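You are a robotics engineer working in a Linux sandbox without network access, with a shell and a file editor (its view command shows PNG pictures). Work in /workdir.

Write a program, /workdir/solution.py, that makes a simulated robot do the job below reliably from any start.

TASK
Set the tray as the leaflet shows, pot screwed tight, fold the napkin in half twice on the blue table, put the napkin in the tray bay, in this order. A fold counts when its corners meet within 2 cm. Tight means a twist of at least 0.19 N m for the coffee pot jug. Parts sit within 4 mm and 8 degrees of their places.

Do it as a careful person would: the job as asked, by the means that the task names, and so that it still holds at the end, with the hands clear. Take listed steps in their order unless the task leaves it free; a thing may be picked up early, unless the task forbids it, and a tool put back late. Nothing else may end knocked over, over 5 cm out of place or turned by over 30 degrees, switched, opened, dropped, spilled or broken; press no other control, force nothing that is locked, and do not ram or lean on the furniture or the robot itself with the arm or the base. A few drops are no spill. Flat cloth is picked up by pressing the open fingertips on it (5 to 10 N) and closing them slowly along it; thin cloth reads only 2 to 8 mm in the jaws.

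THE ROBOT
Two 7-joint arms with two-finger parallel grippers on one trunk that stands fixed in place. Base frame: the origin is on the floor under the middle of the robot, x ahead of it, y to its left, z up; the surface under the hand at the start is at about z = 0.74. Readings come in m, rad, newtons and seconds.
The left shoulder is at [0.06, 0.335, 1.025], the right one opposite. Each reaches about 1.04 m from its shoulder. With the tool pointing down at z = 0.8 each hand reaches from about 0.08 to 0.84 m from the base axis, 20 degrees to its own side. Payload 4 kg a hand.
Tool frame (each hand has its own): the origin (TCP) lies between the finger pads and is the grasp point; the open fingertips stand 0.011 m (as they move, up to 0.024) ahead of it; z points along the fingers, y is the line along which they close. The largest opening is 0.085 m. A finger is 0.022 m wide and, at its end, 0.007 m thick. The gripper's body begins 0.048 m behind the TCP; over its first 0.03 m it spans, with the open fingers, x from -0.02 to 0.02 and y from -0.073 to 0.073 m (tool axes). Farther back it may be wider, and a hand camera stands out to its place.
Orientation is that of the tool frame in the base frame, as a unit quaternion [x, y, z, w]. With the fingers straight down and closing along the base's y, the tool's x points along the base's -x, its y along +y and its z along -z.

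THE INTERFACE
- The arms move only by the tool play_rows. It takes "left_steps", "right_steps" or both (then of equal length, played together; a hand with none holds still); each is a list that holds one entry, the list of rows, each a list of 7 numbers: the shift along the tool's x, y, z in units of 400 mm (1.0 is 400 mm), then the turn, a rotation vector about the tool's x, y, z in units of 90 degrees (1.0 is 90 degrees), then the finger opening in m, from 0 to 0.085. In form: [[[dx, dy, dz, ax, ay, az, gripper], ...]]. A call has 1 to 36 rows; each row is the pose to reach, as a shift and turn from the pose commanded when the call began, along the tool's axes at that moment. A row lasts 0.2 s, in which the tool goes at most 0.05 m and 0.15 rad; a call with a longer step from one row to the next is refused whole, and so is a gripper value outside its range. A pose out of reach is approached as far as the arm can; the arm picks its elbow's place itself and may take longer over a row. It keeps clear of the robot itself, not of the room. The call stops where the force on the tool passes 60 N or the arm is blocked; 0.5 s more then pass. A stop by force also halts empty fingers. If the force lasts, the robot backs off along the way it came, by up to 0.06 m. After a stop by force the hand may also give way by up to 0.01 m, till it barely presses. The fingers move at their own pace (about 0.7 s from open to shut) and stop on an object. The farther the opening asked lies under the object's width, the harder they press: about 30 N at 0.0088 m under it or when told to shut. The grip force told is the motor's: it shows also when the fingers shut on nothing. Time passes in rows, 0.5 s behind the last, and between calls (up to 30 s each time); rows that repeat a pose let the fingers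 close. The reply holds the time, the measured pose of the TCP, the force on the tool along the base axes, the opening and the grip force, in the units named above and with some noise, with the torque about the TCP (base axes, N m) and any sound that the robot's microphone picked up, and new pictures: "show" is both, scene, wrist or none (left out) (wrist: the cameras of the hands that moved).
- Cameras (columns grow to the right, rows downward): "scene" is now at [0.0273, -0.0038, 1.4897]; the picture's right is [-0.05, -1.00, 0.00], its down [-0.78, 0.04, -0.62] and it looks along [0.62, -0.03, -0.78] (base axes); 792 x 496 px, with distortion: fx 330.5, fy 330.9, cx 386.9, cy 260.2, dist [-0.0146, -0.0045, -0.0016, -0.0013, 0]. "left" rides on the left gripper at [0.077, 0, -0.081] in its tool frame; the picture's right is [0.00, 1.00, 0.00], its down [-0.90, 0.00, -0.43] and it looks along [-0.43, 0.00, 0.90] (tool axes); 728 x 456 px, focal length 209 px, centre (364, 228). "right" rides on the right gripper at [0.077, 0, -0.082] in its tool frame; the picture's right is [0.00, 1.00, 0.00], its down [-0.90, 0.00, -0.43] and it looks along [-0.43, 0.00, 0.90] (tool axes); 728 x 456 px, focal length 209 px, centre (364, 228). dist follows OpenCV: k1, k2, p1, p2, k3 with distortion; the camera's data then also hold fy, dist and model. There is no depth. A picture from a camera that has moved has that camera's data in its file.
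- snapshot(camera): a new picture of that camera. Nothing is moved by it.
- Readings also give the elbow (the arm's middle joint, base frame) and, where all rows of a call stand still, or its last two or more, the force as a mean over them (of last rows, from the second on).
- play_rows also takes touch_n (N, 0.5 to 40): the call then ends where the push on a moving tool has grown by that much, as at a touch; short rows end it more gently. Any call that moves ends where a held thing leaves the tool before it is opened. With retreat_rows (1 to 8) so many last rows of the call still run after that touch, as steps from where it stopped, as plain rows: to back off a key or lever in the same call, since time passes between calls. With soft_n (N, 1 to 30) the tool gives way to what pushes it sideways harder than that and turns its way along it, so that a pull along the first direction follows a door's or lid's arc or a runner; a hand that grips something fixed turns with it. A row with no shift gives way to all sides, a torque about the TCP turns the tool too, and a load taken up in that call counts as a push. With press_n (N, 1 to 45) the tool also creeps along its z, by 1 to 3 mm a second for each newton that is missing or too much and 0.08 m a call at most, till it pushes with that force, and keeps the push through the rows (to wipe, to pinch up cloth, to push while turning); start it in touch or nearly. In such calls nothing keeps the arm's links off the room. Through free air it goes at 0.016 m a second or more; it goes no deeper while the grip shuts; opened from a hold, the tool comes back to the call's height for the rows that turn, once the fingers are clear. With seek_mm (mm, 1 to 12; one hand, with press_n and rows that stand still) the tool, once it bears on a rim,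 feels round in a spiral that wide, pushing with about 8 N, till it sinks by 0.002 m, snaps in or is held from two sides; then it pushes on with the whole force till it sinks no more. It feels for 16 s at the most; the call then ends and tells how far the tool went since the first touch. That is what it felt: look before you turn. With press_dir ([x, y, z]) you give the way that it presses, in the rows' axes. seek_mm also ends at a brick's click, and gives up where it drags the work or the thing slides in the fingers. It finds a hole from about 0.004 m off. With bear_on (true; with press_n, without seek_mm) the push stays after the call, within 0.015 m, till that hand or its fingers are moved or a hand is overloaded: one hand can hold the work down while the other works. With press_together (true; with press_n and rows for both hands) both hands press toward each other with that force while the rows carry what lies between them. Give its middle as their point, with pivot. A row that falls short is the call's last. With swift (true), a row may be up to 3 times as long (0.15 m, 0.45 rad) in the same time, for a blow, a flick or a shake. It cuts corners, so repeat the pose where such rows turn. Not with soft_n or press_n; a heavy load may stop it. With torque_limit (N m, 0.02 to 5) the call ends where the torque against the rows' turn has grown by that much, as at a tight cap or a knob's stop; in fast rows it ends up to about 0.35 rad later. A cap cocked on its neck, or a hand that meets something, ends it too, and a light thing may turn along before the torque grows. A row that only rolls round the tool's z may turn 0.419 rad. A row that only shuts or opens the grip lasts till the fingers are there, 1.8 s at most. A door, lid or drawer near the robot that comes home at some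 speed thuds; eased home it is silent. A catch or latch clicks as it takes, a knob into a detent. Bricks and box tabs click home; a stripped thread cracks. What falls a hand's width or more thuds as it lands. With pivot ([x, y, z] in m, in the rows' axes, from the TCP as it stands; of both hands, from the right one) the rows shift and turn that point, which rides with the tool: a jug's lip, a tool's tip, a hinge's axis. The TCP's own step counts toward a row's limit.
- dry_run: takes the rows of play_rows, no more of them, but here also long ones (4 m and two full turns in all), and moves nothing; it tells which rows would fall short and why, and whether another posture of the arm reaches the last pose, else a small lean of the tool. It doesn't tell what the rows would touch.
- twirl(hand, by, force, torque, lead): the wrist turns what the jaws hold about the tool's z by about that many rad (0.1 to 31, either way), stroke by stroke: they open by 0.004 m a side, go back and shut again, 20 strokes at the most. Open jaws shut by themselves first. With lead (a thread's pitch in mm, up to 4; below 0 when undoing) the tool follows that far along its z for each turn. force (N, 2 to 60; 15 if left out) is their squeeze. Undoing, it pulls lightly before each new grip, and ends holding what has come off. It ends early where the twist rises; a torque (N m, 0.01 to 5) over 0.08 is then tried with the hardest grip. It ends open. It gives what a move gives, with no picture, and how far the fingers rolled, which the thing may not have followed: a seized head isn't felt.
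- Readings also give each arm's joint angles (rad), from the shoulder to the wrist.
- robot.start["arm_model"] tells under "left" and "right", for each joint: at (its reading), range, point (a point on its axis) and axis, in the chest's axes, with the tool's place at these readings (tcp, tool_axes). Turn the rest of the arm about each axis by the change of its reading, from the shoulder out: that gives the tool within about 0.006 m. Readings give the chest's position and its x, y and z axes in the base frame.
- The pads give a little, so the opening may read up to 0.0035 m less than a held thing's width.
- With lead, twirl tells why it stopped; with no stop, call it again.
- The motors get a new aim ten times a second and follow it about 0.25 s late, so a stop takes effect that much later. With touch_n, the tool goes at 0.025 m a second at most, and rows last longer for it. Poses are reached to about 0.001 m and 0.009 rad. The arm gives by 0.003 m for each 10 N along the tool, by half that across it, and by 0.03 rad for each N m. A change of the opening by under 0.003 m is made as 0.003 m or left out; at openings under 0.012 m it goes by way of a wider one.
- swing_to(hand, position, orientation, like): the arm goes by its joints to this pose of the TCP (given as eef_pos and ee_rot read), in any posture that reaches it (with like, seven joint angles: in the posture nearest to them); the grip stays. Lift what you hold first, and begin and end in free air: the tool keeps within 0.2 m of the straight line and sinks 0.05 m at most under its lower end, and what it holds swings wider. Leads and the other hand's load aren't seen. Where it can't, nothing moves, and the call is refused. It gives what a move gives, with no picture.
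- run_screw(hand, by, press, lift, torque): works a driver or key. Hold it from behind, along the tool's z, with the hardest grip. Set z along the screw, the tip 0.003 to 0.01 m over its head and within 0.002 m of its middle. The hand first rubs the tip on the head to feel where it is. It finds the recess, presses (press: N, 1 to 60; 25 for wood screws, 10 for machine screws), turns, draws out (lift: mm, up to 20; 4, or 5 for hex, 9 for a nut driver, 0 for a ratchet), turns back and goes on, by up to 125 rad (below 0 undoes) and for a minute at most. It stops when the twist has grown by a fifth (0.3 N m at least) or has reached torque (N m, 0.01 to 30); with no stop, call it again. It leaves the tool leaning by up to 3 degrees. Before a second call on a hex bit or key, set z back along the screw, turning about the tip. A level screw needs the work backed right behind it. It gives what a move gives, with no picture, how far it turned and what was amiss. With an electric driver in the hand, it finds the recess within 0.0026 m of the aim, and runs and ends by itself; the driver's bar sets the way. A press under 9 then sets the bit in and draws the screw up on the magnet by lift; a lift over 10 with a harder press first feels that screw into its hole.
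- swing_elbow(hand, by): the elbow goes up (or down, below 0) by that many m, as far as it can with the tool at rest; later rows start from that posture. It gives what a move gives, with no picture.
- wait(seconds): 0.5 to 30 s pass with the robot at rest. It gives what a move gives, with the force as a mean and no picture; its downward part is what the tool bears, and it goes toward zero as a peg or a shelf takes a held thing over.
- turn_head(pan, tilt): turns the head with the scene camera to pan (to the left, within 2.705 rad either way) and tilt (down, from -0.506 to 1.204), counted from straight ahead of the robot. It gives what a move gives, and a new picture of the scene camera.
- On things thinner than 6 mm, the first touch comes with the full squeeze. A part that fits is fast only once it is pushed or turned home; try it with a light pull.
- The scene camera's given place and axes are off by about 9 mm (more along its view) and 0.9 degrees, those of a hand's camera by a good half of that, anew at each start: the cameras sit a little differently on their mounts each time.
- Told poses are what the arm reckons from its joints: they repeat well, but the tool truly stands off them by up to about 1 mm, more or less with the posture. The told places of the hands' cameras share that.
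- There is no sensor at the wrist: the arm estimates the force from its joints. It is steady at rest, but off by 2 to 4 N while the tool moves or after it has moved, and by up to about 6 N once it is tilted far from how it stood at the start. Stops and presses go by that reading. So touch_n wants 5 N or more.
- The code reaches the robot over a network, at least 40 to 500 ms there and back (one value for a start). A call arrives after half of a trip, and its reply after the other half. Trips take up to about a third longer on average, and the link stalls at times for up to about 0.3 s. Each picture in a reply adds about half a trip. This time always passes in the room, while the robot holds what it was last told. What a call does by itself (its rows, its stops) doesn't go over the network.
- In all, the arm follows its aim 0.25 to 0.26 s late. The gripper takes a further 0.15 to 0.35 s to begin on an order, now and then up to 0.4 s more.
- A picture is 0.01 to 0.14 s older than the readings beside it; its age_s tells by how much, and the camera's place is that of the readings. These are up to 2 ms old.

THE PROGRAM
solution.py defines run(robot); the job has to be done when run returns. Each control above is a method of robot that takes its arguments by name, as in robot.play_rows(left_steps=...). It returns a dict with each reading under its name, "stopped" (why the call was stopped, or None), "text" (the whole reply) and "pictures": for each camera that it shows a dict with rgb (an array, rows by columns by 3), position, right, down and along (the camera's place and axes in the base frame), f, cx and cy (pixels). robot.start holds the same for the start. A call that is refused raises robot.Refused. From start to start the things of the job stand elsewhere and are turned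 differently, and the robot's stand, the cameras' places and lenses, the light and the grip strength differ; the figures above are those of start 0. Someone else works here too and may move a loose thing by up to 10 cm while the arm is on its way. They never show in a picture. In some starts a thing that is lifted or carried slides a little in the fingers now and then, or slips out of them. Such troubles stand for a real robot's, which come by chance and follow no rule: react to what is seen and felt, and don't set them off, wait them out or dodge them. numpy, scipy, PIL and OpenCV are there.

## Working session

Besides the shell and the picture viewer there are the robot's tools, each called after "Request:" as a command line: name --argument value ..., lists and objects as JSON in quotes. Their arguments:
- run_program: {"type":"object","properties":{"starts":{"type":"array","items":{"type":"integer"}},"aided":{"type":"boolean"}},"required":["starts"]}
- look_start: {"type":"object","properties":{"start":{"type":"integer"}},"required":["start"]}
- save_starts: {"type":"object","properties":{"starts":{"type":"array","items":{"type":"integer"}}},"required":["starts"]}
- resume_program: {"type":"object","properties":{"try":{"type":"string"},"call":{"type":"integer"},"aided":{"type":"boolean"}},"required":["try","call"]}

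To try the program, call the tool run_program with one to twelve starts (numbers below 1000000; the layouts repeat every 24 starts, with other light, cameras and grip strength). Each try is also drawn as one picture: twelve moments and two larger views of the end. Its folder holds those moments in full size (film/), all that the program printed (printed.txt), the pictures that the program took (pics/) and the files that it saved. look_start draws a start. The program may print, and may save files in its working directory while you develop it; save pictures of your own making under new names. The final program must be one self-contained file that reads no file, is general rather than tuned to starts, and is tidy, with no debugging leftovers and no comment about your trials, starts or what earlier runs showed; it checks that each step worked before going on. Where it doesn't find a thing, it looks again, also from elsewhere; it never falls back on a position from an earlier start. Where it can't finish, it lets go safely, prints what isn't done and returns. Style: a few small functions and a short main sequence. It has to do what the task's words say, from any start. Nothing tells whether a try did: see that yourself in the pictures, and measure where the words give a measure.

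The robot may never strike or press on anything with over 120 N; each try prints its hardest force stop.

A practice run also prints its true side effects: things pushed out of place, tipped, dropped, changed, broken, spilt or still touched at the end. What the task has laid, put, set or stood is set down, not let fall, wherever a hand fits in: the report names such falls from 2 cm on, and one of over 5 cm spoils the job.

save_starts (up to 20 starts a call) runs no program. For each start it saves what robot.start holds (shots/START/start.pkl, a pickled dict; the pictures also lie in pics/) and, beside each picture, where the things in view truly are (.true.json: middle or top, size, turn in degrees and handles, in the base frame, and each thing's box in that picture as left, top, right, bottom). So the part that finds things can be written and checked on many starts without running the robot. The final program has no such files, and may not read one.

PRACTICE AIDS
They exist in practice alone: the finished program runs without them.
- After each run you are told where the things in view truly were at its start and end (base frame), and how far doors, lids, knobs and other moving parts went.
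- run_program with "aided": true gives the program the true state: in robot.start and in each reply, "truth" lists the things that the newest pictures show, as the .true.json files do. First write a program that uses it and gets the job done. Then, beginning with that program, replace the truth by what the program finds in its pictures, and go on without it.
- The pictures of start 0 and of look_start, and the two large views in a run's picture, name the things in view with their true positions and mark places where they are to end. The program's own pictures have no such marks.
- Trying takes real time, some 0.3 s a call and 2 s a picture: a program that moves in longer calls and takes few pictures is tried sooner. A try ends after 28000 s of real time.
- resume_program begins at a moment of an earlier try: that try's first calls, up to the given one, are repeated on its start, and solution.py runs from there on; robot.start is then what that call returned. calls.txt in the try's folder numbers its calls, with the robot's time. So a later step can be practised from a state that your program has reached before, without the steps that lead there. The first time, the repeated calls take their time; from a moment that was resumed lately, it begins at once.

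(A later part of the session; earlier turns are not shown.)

```bash
cd /workdir; ls; wc -l solution.py src/*.py; cat release.sh; cat build.sh
```

```text
build.sh
dev
pics
release.sh
runs
shots
solution.py
src
src_old1
src_old2
src_old3
start0
v
  1249 solution.py
   169 src/a_base.py
    65 src/b_kinds.py
    94 src/c_plan.py
   285 src/d_view.py
   194 src/e_table.py
   177 src/f_tray.py
   253 src/g_napkin.py
    24 src/h_main.py
    77 src/x_aided.py
    54 src/x_log.py
    10 src/y_cloth.py
    32 src/y_drop.py
     5 src/y_full.py
    18 src/y_quick.py
    37 src/y_slip.py
     5 src/y_tray.py
  2748 total
#!/bin/bash
cd /workdir; cat src/{a_base,b_kinds,c_plan,d_view,e_table,f_tray,g_napkin,h_main}.py | grep -v '^ *log(' | sed -E 's/; check\(.*$//' > solution.py
python -c "import solution"; grep -n 'LAST\|log(\|check(' solution.py | grep -v 'np.log'; awk 'length > 120 {print FILENAME": "FNR": "length}' solution.py; wc -l solution.py; python -m pyflakes solution.py 2>/dev/null
#!/bin/bash
cd /workdir; cat src/{a_base,b_kinds,c_plan,d_view,e_table,f_tray,g_napkin,h_main,x_log,$1}.py > solution.py; python -c "import solution"
```

```bash
cd /workdir; ./release.sh; cat src/h_main.py; cat src/a_base.py
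```

```text
1249 solution.py
# ---------------------------------------------------------------- the job

def give_up(arm):
    """Sets down what the hand holds, lets go and draws back."""
    if arm.holds and arm.width > 0.001:
        arm.go(level(arm.p, min(arm.p[2], TABLE + 0.025)), touch_n=6)
    release(arm, OPEN)


def run(robot):
    left, right = Arm(robot, "left"), Arm(robot, "right")
    to_do = ["set the tray", "fold the napkin twice", "put the napkin in the bay"]
    try:
        table = Table(left, right)
        set_pot(right, table)
        set_china(right, table)
        to_do.pop(0)
        fold_napkin(left, right, table)
        to_do.pop(0)
        put_in_bay(right, table)
    except (Failed, robot.Refused) as trouble:
        give_up(left)
        give_up(right)
        print(f"Stopped: {trouble}. Not done: {', '.join(to_do)}.")
"""Sets the coffee tray, folds the napkin twice and lays it in the tray's bay.

The hands' cameras survey the table and calibrate themselves. The right hand then brings each part to its seat,
looking before the grip, in the grip and after letting go, and screws the jug tight. Both hands fold the napkin
so that its corners end just over the table's edge, where a finger can get under them.

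Lengths are in metres and angles in radians, in the robot's base frame, unless millimetres are named.
"""
import copy
import functools
import warnings
from collections import namedtuple

import cv2
import numpy as np
from scipy import ndimage, signal
from scipy.optimize import least_squares
from scipy.spatial import distance
from scipy.spatial.transform import Rotation

warnings.filterwarnings("ignore", "All-NaN")

X, Y, UP = np.eye(3)
TABLE = 0.74
OPEN = 0.085
POSTURE = [-0.3, 0.8, -1.0, 1.5, 0.8, 1.0, -0.7]  # joint angles with the elbow out and the camera on top


class Failed(Exception):
    """A step could not be done."""


# ---------------------------------------------------------------- geometry

def norm(v):
    return np.linalg.norm(v, axis=-1)


def unit(v):
    return v / norm(v)[..., None]


def level(p, z=0.0):
    """The point above or below p at the height z."""
    return np.array([p[0], p[1], z])


def line(start, end, count):
    """So many even steps from the start to the end."""
    return np.linspace(start, end, count + 1)[1:]


def toward(angle):
    """The level unit vector (or vectors) with this bearing."""
    return np.stack([np.cos(angle), np.sin(angle), 0.0 * angle], -1)


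def bearing(v):
    return np.arctan2(v[1], v[0])


def wrap(angle, period=2 * np.pi):
    return (angle + period / 2) % period - period / 2


def turn(vector):
    return Rotation.from_rotvec(vector).as_matrix()


def turn_between(a, b):
    return Rotation.from_matrix(b @ a.T).as_rotvec()


def tilt_of(axis):
    """The turn vector that takes the vertical to this axis."""
    return np.cross(UP, axis) / np.sinc(np.arccos(min(axis[2], 1)) / np.pi)


def frame(camera, lean):
    """Tool axes: fingers down with the camera toward `camera`, then tipped toward `lean` by its length."""
    x = unit(level(camera))
    return turn(np.cross(lean, UP)) @ np.column_stack([x, np.cross(x, UP), -UP])


def facing(heading, lean):
    """Tool axes with the camera on top and the fingers tipped toward the heading."""
    return frame(toward(heading), lean * toward(heading))


def tip_reach(opening):
    """How far the fingertips stand ahead of the TCP."""
    return np.sqrt(0.057 ** 2 - max(opening / 2 - 0.0063, 0) ** 2) - 0.033


# ---------------------------------------------------------------- arms

class Arm:
    """One arm with its latest readings: p and R are the tool's place and axes, load is the part in its fingers."""

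    def __init__(self, robot, name):
        self.robot, self.name = robot, name
        self.side = 1 if name == "left" else -1
        self.shoulder = np.array([0.06, 0.335 * self.side, 1.025])
        self.shift, self.twist = np.zeros((2, 3))
        self.grip, self.load = OPEN, None
        self.read(robot.start)

    def read(self, reply):
        p, R = np.array(reply[self.name + "_eef_pos"]), Rotation.from_quat(reply[self.name + "_ee_rot"]).as_matrix()
        if self.load:
            self.load.follow(self.p, p, R @ self.R.T)
        self.p, self.R, self.width = p, R, reply[self.name + "_gripper_width"]
        self.force, self.torque = np.array([reply[self.name + "_wrist_force"], reply[self.name + "_torque"]])
        self.holds = reply[self.name + "_grip_force"] > 2
        self.wrist_flipped = reply[self.name + "_joint angles"][5] < 0.1

    @property
    def tip(self):
        return self.p + self.R[:, 2] * tip_reach(self.width)

    def row(self, p, R, grip):
        shift, spin = self.R.T @ (p - self.p), self.R.T @ turn_between(self.R, R)
        return [*(shift / 0.4).tolist(), *(spin / (np.pi / 2)).tolist(), float(grip)]

    def reaches(self, p, R):
        wrist = p - 0.31 * R[:, 2]
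        return 0.29 < norm(wrist - self.shoulder) < 0.722 and wrist[0] > 0.27

    def go(self, p=None, R=None, grip=None, **options):
        pose = (self.p if p is None else p, self.R if R is None else R, self.grip if grip is None else grip)
        return move({self: [pose]}, **options)

    def swing(self, p, R, like):
        """Goes by the joints to a pose in free air, in the posture nearest to `like`."""
        for _ in range(4):
            try:
                return self.read(self.robot.swing_to(hand=self.name, position=p.tolist(), like=like,
                                                     orientation=Rotation.from_matrix(R).as_quat().tolist()))
            except self.robot.Refused:
                self.go(self.p + 0.02 * UP, turn(0.3 * self.side * UP) @ self.R)
        raise Failed(f"the {self.name} arm finds no way to its next pose")

    def unwind(self):
        """Rises and swings back to its usual posture, with the elbow out."""
        self.go(level(self.p, max(self.p[2], 1.0)))
        self.swing(np.array([0.5, 0.3 * self.side, 1.02]), facing(0, 0.2), POSTURE)


def move(paths, step=0.04, swivel=0.13, **options):
    """Plays a list of (place, axes, opening) for each arm, together. True unless it was stopped."""
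    arms, poses = list(paths), [[(arm.p, arm.R, arm.grip) for arm in paths]]
    for goals in zip(*paths.values()):
        legs = [(p, q - p, R, turn_between(R, S), grip) for (p, R, _), (q, S, grip) in zip(poses[-1], goals)]
        count = 1 + int(max(max(norm(shift) / step, norm(spin) / swivel) for _, shift, _, spin, _ in legs))
        for share in np.arange(1, count + 1) / count:
            poses.append([(p + shift * share, turn(spin * share) @ R, grip) for p, shift, R, spin, grip in legs])
    for first in range(1, len(poses), 36):
        batch = poses[first:first + 36]
        rows = {arm.name + "_steps": [[arm.row(*pose[i]) for pose in batch]] for i, arm in enumerate(arms)}
        reply = arms[0].robot.play_rows(**rows, **options)
        for arm, pose in zip(arms, batch[-1]):
            arm.read(reply)
            arm.grip = pose[2]
        short = max(norm(arm.p - pose[0]) for arm, pose in zip(arms, batch[-1])) > 0.008
        if reply["stopped"] or (short and "press_n" not in options):
            return False
    return True
```

Request:
run_program --starts '[2016,2019,2021,2026,2034,2035,2029,2038]'

```text
start 2016: the program ran to its end; ended at 669 s after 320 calls; force stops 0; side effects: none; picture: runs/052_start2016/film.png
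truly, at the start (base frame, m): coffee pot boiler middle [0.812, 0.027, 0.772], turned -70.0 degrees; coffee funnel middle [0.53, -0.155, 0.779], turned -90.0 degrees; filter gasket middle [0.53, -0.225, 0.762], turned -90.0 degrees; coffee pot lid middle [0.706, 0.012, 0.757], turned -91.0 degrees; demitasse middle [0.522, -0.329, 0.762], turned 122.0 degrees; demitasse middle [0.596, -0.519, 0.762], turned -87.0 degrees; blue sugar bowl middle [0.537, 0.089, 0.758], turned -120.0 degrees; sugar bowl lid middle [0.626, 0.066, 0.755], turned -86.0 degrees; coffee pot jug middle [0.532, -0.05, 0.775], turned 90.0 degrees; napkin middle [0.713, 0.273, 0.74], its own corners [[0.57, 0.443, 0.741], [0.545, 0.141, 0.741], [0.847, 0.11, 0.741], [0.872, 0.411, 0.742]], 100% lying open; blue table top [0.815, 0.0, 0.74], turned -90.0 degrees; tray bay top [0.72, -0.332, 0.745], turned -90.0 degrees; funnel rest middle [0.53, -0.19, 0.759], turned -90.0 degrees; coffee tray middle [0.72, -0.25, 0.75], turned -90.0 degrees
truly, at the end (base frame, m): coffee pot boiler middle [0.773, -0.112, 0.778], turned 118.0 degrees; coffee pot lid middle [0.773, -0.112, 0.884], turned 168.0 degrees; demitasse middle [0.658, -0.101, 0.768], turned 152.0 degrees; demitasse middle [0.659, -0.182, 0.768], turned -38.0 degrees; blue sugar bowl middle [0.788, -0.187, 0.764], turned -91.0 degrees; sugar bowl lid middle [0.788, -0.186, 0.79], turned -65.0 degrees; coffee pot jug middle [0.773, -0.122, 0.838], turned -90.0 degrees; napkin middle [0.712, -0.346, 0.752], its own corners [[0.63, -0.405, 0.747], [0.642, -0.409, 0.748], [0.648, -0.407, 0.747], [0.633, -0.403, 0.752]], 25% lying open; blue table top [0.815, 0.0, 0.74], turned -90.0 degrees; tray bay top [0.72, -0.332, 0.745], turned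 -90.0 degrees; coffee tray middle [0.721, -0.25, 0.75], turned -90.0 degrees; funnel rest middle [0.53, -0.19, 0.759], turned -90.0 degrees; coffee tray leaflet middle [1.025, -0.111, 0.873], turned -99.0 degrees

start 2019: the program ran to its end; ended at 660 s after 300 calls; force stops 0; side effects: none; picture: runs/052_start2019/film.png
truly, at the start (base frame, m): coffee pot boiler middle [0.829, -0.126, 0.772], turned -115.0 degrees; coffee funnel middle [0.52, -0.388, 0.779], turned -96.0 degrees; filter gasket middle [0.512, -0.458, 0.762], turned -96.0 degrees; coffee pot lid middle [0.722, -0.093, 0.757], turned -93.0 degrees; demitasse middle [0.642, -0.683, 0.762], turned 11.0 degrees; demitasse middle [0.537, -0.553, 0.762], turned 161.0 degrees; blue sugar bowl middle [0.548, -0.074, 0.758], turned -85.0 degrees; sugar bowl lid middle [0.624, -0.128, 0.755], turned -107.0 degrees; coffee pot jug middle [0.529, -0.2, 0.775], turned 96.0 degrees; napkin middle [0.678, 0.186, 0.74], its own corners [[0.57, 0.38, 0.741], [0.487, 0.089, 0.741], [0.778, 0.0, 0.741], [0.86, 0.291, 0.742]], 100% lying open; blue table top [0.815, -0.15, 0.74], turned -90.0 degrees; tray bay top [0.72, -0.482, 0.745], turned -90.0 degrees; funnel rest middle [0.516, -0.423, 0.759], turned -96.0 degrees; coffee tray middle [0.72, -0.4, 0.75], turned -90.0 degrees
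truly, at the end (base frame, m): coffee pot boiler middle [0.773, -0.263, 0.778], turned 89.0 degrees; coffee pot lid middle [0.772, -0.263, 0.884], turned 152.0 degrees; demitasse middle [0.659, -0.333, 0.768], turned 41.0 degrees; demitasse middle [0.659, -0.252, 0.768], turned -170.0 degrees; blue sugar bowl middle [0.787, -0.337, 0.764], turned -41.0 degrees; sugar bowl lid middle [0.787, -0.337, 0.79], turned -66.0 degrees; coffee pot jug middle [0.772, -0.273, 0.838], turned -90.0 degrees; napkin middle [0.709, -0.502, 0.754], its own corners [[0.634, -0.557, 0.751], [0.637, -0.56, 0.748], [0.639, -0.565, 0.747], [0.65, -0.561, 0.755]], 23% lying open; blue table top [0.815, -0.15, 0.74], turned -90.0 degrees; tray bay top [0.72, -0.482, 0.745], turned -90.0 degrees; coffee tray middle [0.72, -0.4, 0.75], turned -90.0 degrees; funnel rest middle [0.516, -0.423, 0.759], turned -96.0 degrees; coffee tray leaflet middle [0.999, -0.43, 0.873], turned -102.0 degrees

start 2021: the program ran to its end; ended at 635 s after 287 calls; force stops 0; side effects: none; picture: runs/052_start2021/film.png
truly, at the start (base frame, m): coffee pot boiler middle [0.7, -0.075, 0.772], turned -90.0 degrees; coffee funnel middle [0.425, -0.244, 0.779], turned -86.0 degrees; filter gasket middle [0.43, -0.314, 0.762], turned -86.0 degrees; coffee pot lid middle [0.603, -0.097, 0.757], turned -91.0 degrees; demitasse middle [0.455, -0.478, 0.762], turned -108.0 degrees; demitasse middle [0.472, -0.63, 0.762], turned 56.0 degrees; blue sugar bowl middle [0.847, -0.047, 0.758], turned 162.0 degrees; sugar bowl lid middle [0.548, -0.012, 0.755], turned -84.0 degrees; coffee pot jug middle [0.41, -0.106, 0.775], turned 100.0 degrees; napkin middle [0.571, 0.205, 0.74],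 its own corners [[0.374, 0.306, 0.741], [0.467, 0.019, 0.741], [0.758, 0.107, 0.741], [0.664, 0.394, 0.742]], 100% lying open; tray bay top [0.62, -0.432, 0.745], turned -90.0 degrees; funnel rest middle [0.427, -0.279, 0.759], turned -86.0 degrees; coffee tray middle [0.62, -0.35, 0.75], turned -90.0 degrees
truly, at the end (base frame, m): coffee pot boiler middle [0.673, -0.212, 0.778], turned 117.0 degrees; coffee pot lid middle [0.673, -0.211, 0.884], turned 168.0 degrees; demitasse middle [0.559, -0.203, 0.768], turned -73.0 degrees; demitasse middle [0.558, -0.282, 0.768], turned 129.0 degrees; blue sugar bowl middle [0.686, -0.287, 0.764], turned -148.0 degrees; sugar bowl lid middle [0.685, -0.287, 0.79], turned -55.0 degrees; coffee pot jug middle [0.674, -0.222, 0.838], turned -88.0 degrees; napkin middle [0.622, -0.449, 0.752], its own corners [[0.547, -0.509, 0.748], [0.546, -0.507, 0.747], [0.553, -0.508, 0.747], [0.551, -0.515, 0.753]], 25% lying open; blue table top [0.715, -0.1, 0.74], turned -90.0 degrees; tray bay top [0.62, -0.432, 0.745], turned -90.0 degrees; coffee tray middle [0.62, -0.35, 0.75], turned -90.0 degrees; funnel rest middle [0.427, -0.279, 0.759], turned -86.0 degrees; coffee tray leaflet middle [0.889, -0.34, 0.873], turned -96.0 degrees

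start 2026: the program ran to its end; ended at 176 s after 66 calls; force stops 0; side effects: none; picture: runs/052_start2026/film.png
truly, at the start (base frame, m): coffee pot boiler middle [0.891, -0.11, 0.772], turned -92.0 degrees; coffee funnel middle [0.482, -0.268, 0.779], turned -85.0 degrees; filter gasket middle [0.488, -0.338, 0.762], turned -85.0 degrees; coffee pot lid middle [0.698, -0.054, 0.757], turned -78.0 degrees; demitasse middle [0.488, -0.432, 0.762], turned -109.0 degrees; demitasse middle [0.472, -0.583, 0.762], turned 137.0 degrees; blue sugar bowl middle [0.481, -0.033, 0.758], turned -105.0 degrees; sugar bowl lid middle [0.615, -0.082, 0.755], turned -90.0 degrees; coffee pot jug middle [0.473, -0.139, 0.775], turned -22.0 degrees; napkin middle [0.696, 0.169, 0.74], its own corners [[0.542, 0.329, 0.741], [0.537, 0.027, 0.741], [0.84, 0.015, 0.741], [0.846, 0.317, 0.742]], 100% lying open; blue table top [0.765, -0.1, 0.74], turned -90.0 degrees; tray bay top [0.67, -0.432, 0.745], turned -90.0 degrees; funnel rest middle [0.485, -0.303, 0.759], turned -85.0 degrees; coffee tray middle [0.67, -0.35, 0.75], turned -90.0 degrees
truly, at the end (base frame, m): coffee pot boiler middle [0.722, -0.213, 0.778], turned -71.0 degrees; coffee funnel middle [0.521, -0.257, 0.754], turned -67.0 degrees; filter gasket middle [0.487, -0.337, 0.762], turned -83.0 degrees; coffee pot lid middle [0.698, -0.054, 0.757], turned -78.0 degrees; demitasse middle [0.488, -0.432, 0.762], turned -109.0 degrees; demitasse middle [0.472, -0.583, 0.762], turned 137.0 degrees; blue sugar bowl middle [0.481, -0.033, 0.758], turned -105.0 degrees; sugar bowl lid middle [0.615, -0.082, 0.755], turned -90.0 degrees; coffee pot jug middle [0.473, -0.139, 0.775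], turned -22.0 degrees; napkin middle [0.696, 0.169, 0.74], its own corners [[0.542, 0.329, 0.741], [0.537, 0.027, 0.741], [0.84, 0.015, 0.741], [0.846, 0.317, 0.742]], 100% lying open; blue table top [0.765, -0.1, 0.74], turned -90.0 degrees; tray bay top [0.67, -0.432, 0.745], turned -90.0 degrees; coffee tray leaflet middle [0.912, -0.403, 0.873], turned -88.0 degrees; coffee tray middle [0.669, -0.35, 0.75], turned -90.0 degrees; funnel rest middle [0.483, -0.303, 0.759], turned -83.0 degrees
Stopped: the funnel is not to be seen. Not done: set the tray, fold the napkin twice, put the napkin in the bay.

start 2034: the program ran to its end; ended at 664 s after 292 calls; force stops 0; side effects: none; picture: runs/052_start2034/film.png
truly, at the start (base frame, m): coffee pot boiler middle [0.805, -0.078, 0.772], turned -114.0 degrees; coffee funnel middle [0.531, -0.25, 0.779], turned -102.0 degrees; filter gasket middle [0.516, -0.319, 0.762], turned -102.0 degrees; coffee pot lid middle [0.7, -0.08, 0.757], turned -90.0 degrees; demitasse middle [0.554, -0.439, 0.762], turned 45.0 degrees; demitasse middle [0.651, -0.594, 0.762], turned 28.0 degrees; blue sugar bowl middle [0.525, -0.021, 0.758], turned -159.0 degrees; sugar bowl lid middle [0.624, -0.097, 0.755], turned -89.0 degrees; coffee pot jug middle [0.518, -0.13, 0.775], turned -11.0 degrees; napkin middle [0.686, 0.198, 0.74], its own corners [[0.523, 0.349, 0.741], [0.535, 0.047, 0.741], [0.839, 0.053, 0.741], [0.827, 0.355, 0.742]], 100% lying open; blue table top [0.815, -0.1, 0.74], turned -90.0 degrees; tray bay top [0.72, -0.432, 0.745], turned -90.0 degrees; funnel rest middle [0.524, -0.284, 0.759], turned -102.0 degrees
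truly, at the end (base frame, m): coffee pot boiler middle [0.774, -0.213, 0.778], turned 168.0 degrees; coffee pot lid middle [0.774, -0.213, 0.884], turned 165.0 degrees; demitasse middle [0.659, -0.202, 0.768], turned 65.0 degrees; demitasse middle [0.659, -0.282, 0.768], turned 48.0 degrees; blue sugar bowl middle [0.786, -0.286, 0.764], turned -119.0 degrees; sugar bowl lid middle [0.787, -0.287, 0.79], turned -49.0 degrees; coffee pot jug middle [0.774, -0.223, 0.838], turned -90.0 degrees; napkin middle [0.712, -0.449, 0.75], its own corners [[0.636, -0.51, 0.747], [0.643, -0.515, 0.747], [0.65, -0.511, 0.747], [0.643, -0.514, 0.752]], 25% lying open; blue table top [0.815, -0.1, 0.74], turned -90.0 degrees; tray bay top [0.72, -0.432, 0.745], turned -90.0 degrees; coffee tray middle [0.72, -0.35, 0.75], turned -90.0 degrees; funnel rest middle [0.524, -0.285, 0.759], turned -102.0 degrees; coffee tray leaflet middle [1.01, -0.255, 0.873], turned -89.0 degrees

start 2035: the program ran to its end; ended at 587 s after 294 calls; force stops 0; side effects: none; picture: runs/052_start2035/film.png
truly, at the start (base frame, m): coffee pot boiler middle [0.836, -0.073, 0.772], turned -102.0 degrees; coffee funnel middle [0.496, -0.315, 0.779], turned -97.0 degrees; filter gasket middle [0.487, -0.384, 0.762], turned -97.0 degrees; coffee pot lid middle [0.714, -0.078, 0.757], turned -68.0 degrees; demitasse middle [0.477, -0.476, 0.762], turned 150.0 degrees; demitasse middle [0.616, -0.626, 0.762], turned 51.0 degrees; blue sugar bowl middle [0.471, -0.034, 0.758], turned -80.0 degrees; sugar bowl lid middle [0.579, -0.07, 0.755], turned -172.0 degrees; coffee pot jug middle [0.487, -0.141, 0.775], turned 89.0 degrees; napkin middle [0.606, 0.219, 0.74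], its own corners [[0.447, 0.374, 0.741], [0.452, 0.071, 0.741], [0.755, 0.07, 0.741], [0.751, 0.372, 0.742]], 100% lying open; blue table top [0.765, -0.1, 0.74], turned -90.0 degrees; tray bay top [0.67, -0.432, 0.745], turned -90.0 degrees; funnel rest middle [0.491, -0.35, 0.759], turned -97.0 degrees; coffee tray middle [0.67, -0.35, 0.75], turned -90.0 degrees
truly, at the end (base frame, m): coffee pot boiler middle [0.723, -0.213, 0.778], turned 97.0 degrees; coffee pot lid middle [0.723, -0.213, 0.884], turned -168.0 degrees; demitasse middle [0.608, -0.202, 0.768], turned -180.0 degrees; demitasse middle [0.609, -0.282, 0.768], turned 111.0 degrees; blue sugar bowl middle [0.737, -0.288, 0.764], turned -45.0 degrees; sugar bowl lid middle [0.737, -0.287, 0.79], turned -142.0 degrees; coffee pot jug middle [0.722, -0.223, 0.838], turned -92.0 degrees; napkin middle [0.663, -0.448, 0.751], its own corners [[0.582, -0.502, 0.747], [0.593, -0.509, 0.748], [0.6, -0.506, 0.747], [0.588, -0.51, 0.75]], 26% lying open; blue table top [0.765, -0.1, 0.74], turned -90.0 degrees; tray bay top [0.67, -0.432, 0.745], turned -90.0 degrees; coffee tray middle [0.67, -0.35, 0.75], turned -90.0 degrees; funnel rest middle [0.491, -0.35, 0.759], turned -97.0 degrees

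start 2029: the program ran to its end; ended at 688 s after 312 calls; force stops 0; side effects: none; picture: runs/052_start2029/film.png
truly, at the start (base frame, m): coffee pot boiler middle [0.866, 0.107, 0.772], turned -4.0 degrees; coffee funnel middle [0.534, -0.102, 0.779], turned -82.0 degrees; filter gasket middle [0.544, -0.171, 0.762], turned -82.0 degrees; coffee pot lid middle [0.736, 0.082, 0.757], turned 8.0 degrees; demitasse middle [0.548, -0.308, 0.762], turned -48.0 degrees; demitasse middle [0.496, -0.399, 0.762], turned 75.0 degrees; blue sugar bowl middle [0.546, 0.134, 0.758], turned -94.0 degrees; sugar bowl lid middle [0.653, 0.122, 0.755], turned -79.0 degrees; coffee pot jug middle [0.55, 0.006, 0.775], turned 91.0 degrees; napkin middle [0.732, 0.372, 0.74], its own corners [[0.537, 0.477, 0.741], [0.625, 0.188, 0.741], [0.917, 0.271, 0.741], [0.829, 0.56, 0.742]], 100% lying open; blue table top [0.815, 0.05, 0.74], turned -90.0 degrees; tray bay top [0.72, -0.282, 0.745], turned -90.0 degrees; funnel rest middle [0.539, -0.136, 0.759], turned -82.0 degrees; coffee tray middle [0.72, -0.2, 0.75], turned -90.0 degrees
truly, at the end (base frame, m): coffee pot boiler middle [0.774, -0.062, 0.778], turned -171.0 degrees; coffee pot lid middle [0.774, -0.062, 0.884], turned -96.0 degrees; demitasse middle [0.659, -0.052, 0.768], turned -18.0 degrees; demitasse middle [0.658, -0.132, 0.768], turned 115.0 degrees; blue sugar bowl middle [0.788, -0.137, 0.764], turned -65.0 degrees; sugar bowl lid middle [0.788, -0.136, 0.79], turned -60.0 degrees; coffee pot jug middle [0.774, -0.072, 0.838], turned -87.0 degrees; napkin middle [0.711, -0.297, 0.75], its own corners [[0.637, -0.357, 0.748], [0.639, -0.363, 0.748], [0.645, -0.361, 0.747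], [0.648, -0.364, 0.749]], 24% lying open; blue table top [0.815, 0.05, 0.74], turned -90.0 degrees; tray bay top [0.72, -0.282, 0.745], turned -90.0 degrees; coffee tray middle [0.721, -0.2, 0.75], turned -90.0 degrees; funnel rest middle [0.539, -0.137, 0.759], turned -82.0 degrees; coffee tray leaflet middle [1.028, -0.25, 0.873], turned -95.0 degrees

start 2038: the program ran to its end; ended at 572 s after 316 calls; force stops 0; side effects: none; picture: runs/052_start2038/film.png
truly, at the start (base frame, m): coffee pot boiler middle [0.847, 0.101, 0.772], turned -21.0 degrees; coffee funnel middle [0.511, -0.285, 0.765], turned 179.0 degrees; filter gasket middle [0.487, -0.187, 0.762], turned -85.0 degrees; coffee pot lid middle [0.672, 0.078, 0.757], turned -112.0 degrees; demitasse middle [0.58, -0.457, 0.762], turned -18.0 degrees; demitasse middle [0.489, -0.391, 0.762], turned 68.0 degrees; blue sugar bowl middle [0.48, 0.116, 0.758], turned 168.0 degrees; sugar bowl lid middle [0.586, 0.079, 0.755], turned -87.0 degrees; coffee pot jug middle [0.454, -0.005, 0.775], turned -1.0 degrees; napkin middle [0.609, 0.391, 0.74], its own corners [[0.509, 0.589, 0.741], [0.416, 0.301, 0.741], [0.703, 0.202, 0.741], [0.796, 0.489, 0.742]], 100% lying open; blue table top [0.765, 0.05, 0.74], turned -90.0 degrees; tray bay top [0.67, -0.282, 0.745], turned -90.0 degrees; funnel rest middle [0.483, -0.153, 0.759], turned -85.0 degrees; coffee tray middle [0.67, -0.2, 0.75], turned -90.0 degrees
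truly, at the end (base frame, m): coffee pot boiler middle [0.723, -0.061, 0.778], turned -98.0 degrees; coffee pot lid middle [0.723, -0.061, 0.884], turned 149.0 degrees; demitasse middle [0.607, -0.131, 0.768], turned 22.0 degrees; demitasse middle [0.609, -0.051, 0.768], turned 107.0 degrees; blue sugar bowl middle [0.736, -0.138, 0.764], turned -172.0 degrees; sugar bowl lid middle [0.736, -0.137, 0.79], turned -67.0 degrees; coffee pot jug middle [0.723, -0.071, 0.838], turned -89.0 degrees; napkin middle [0.658, -0.297, 0.755], its own corners [[0.588, -0.359, 0.747], [0.594, -0.367, 0.747], [0.601, -0.366, 0.747], [0.592, -0.365, 0.751]], 24% lying open; blue table top [0.765, 0.05, 0.74], turned -90.0 degrees; tray bay top [0.67, -0.282, 0.745], turned -90.0 degrees; coffee tray middle [0.671, -0.2, 0.75], turned -90.0 degrees; funnel rest middle [0.483, -0.153, 0.759], turned -85.0 degrees; coffee tray leaflet middle [1.001, -0.225, 0.873], turned -87.0 degrees
```

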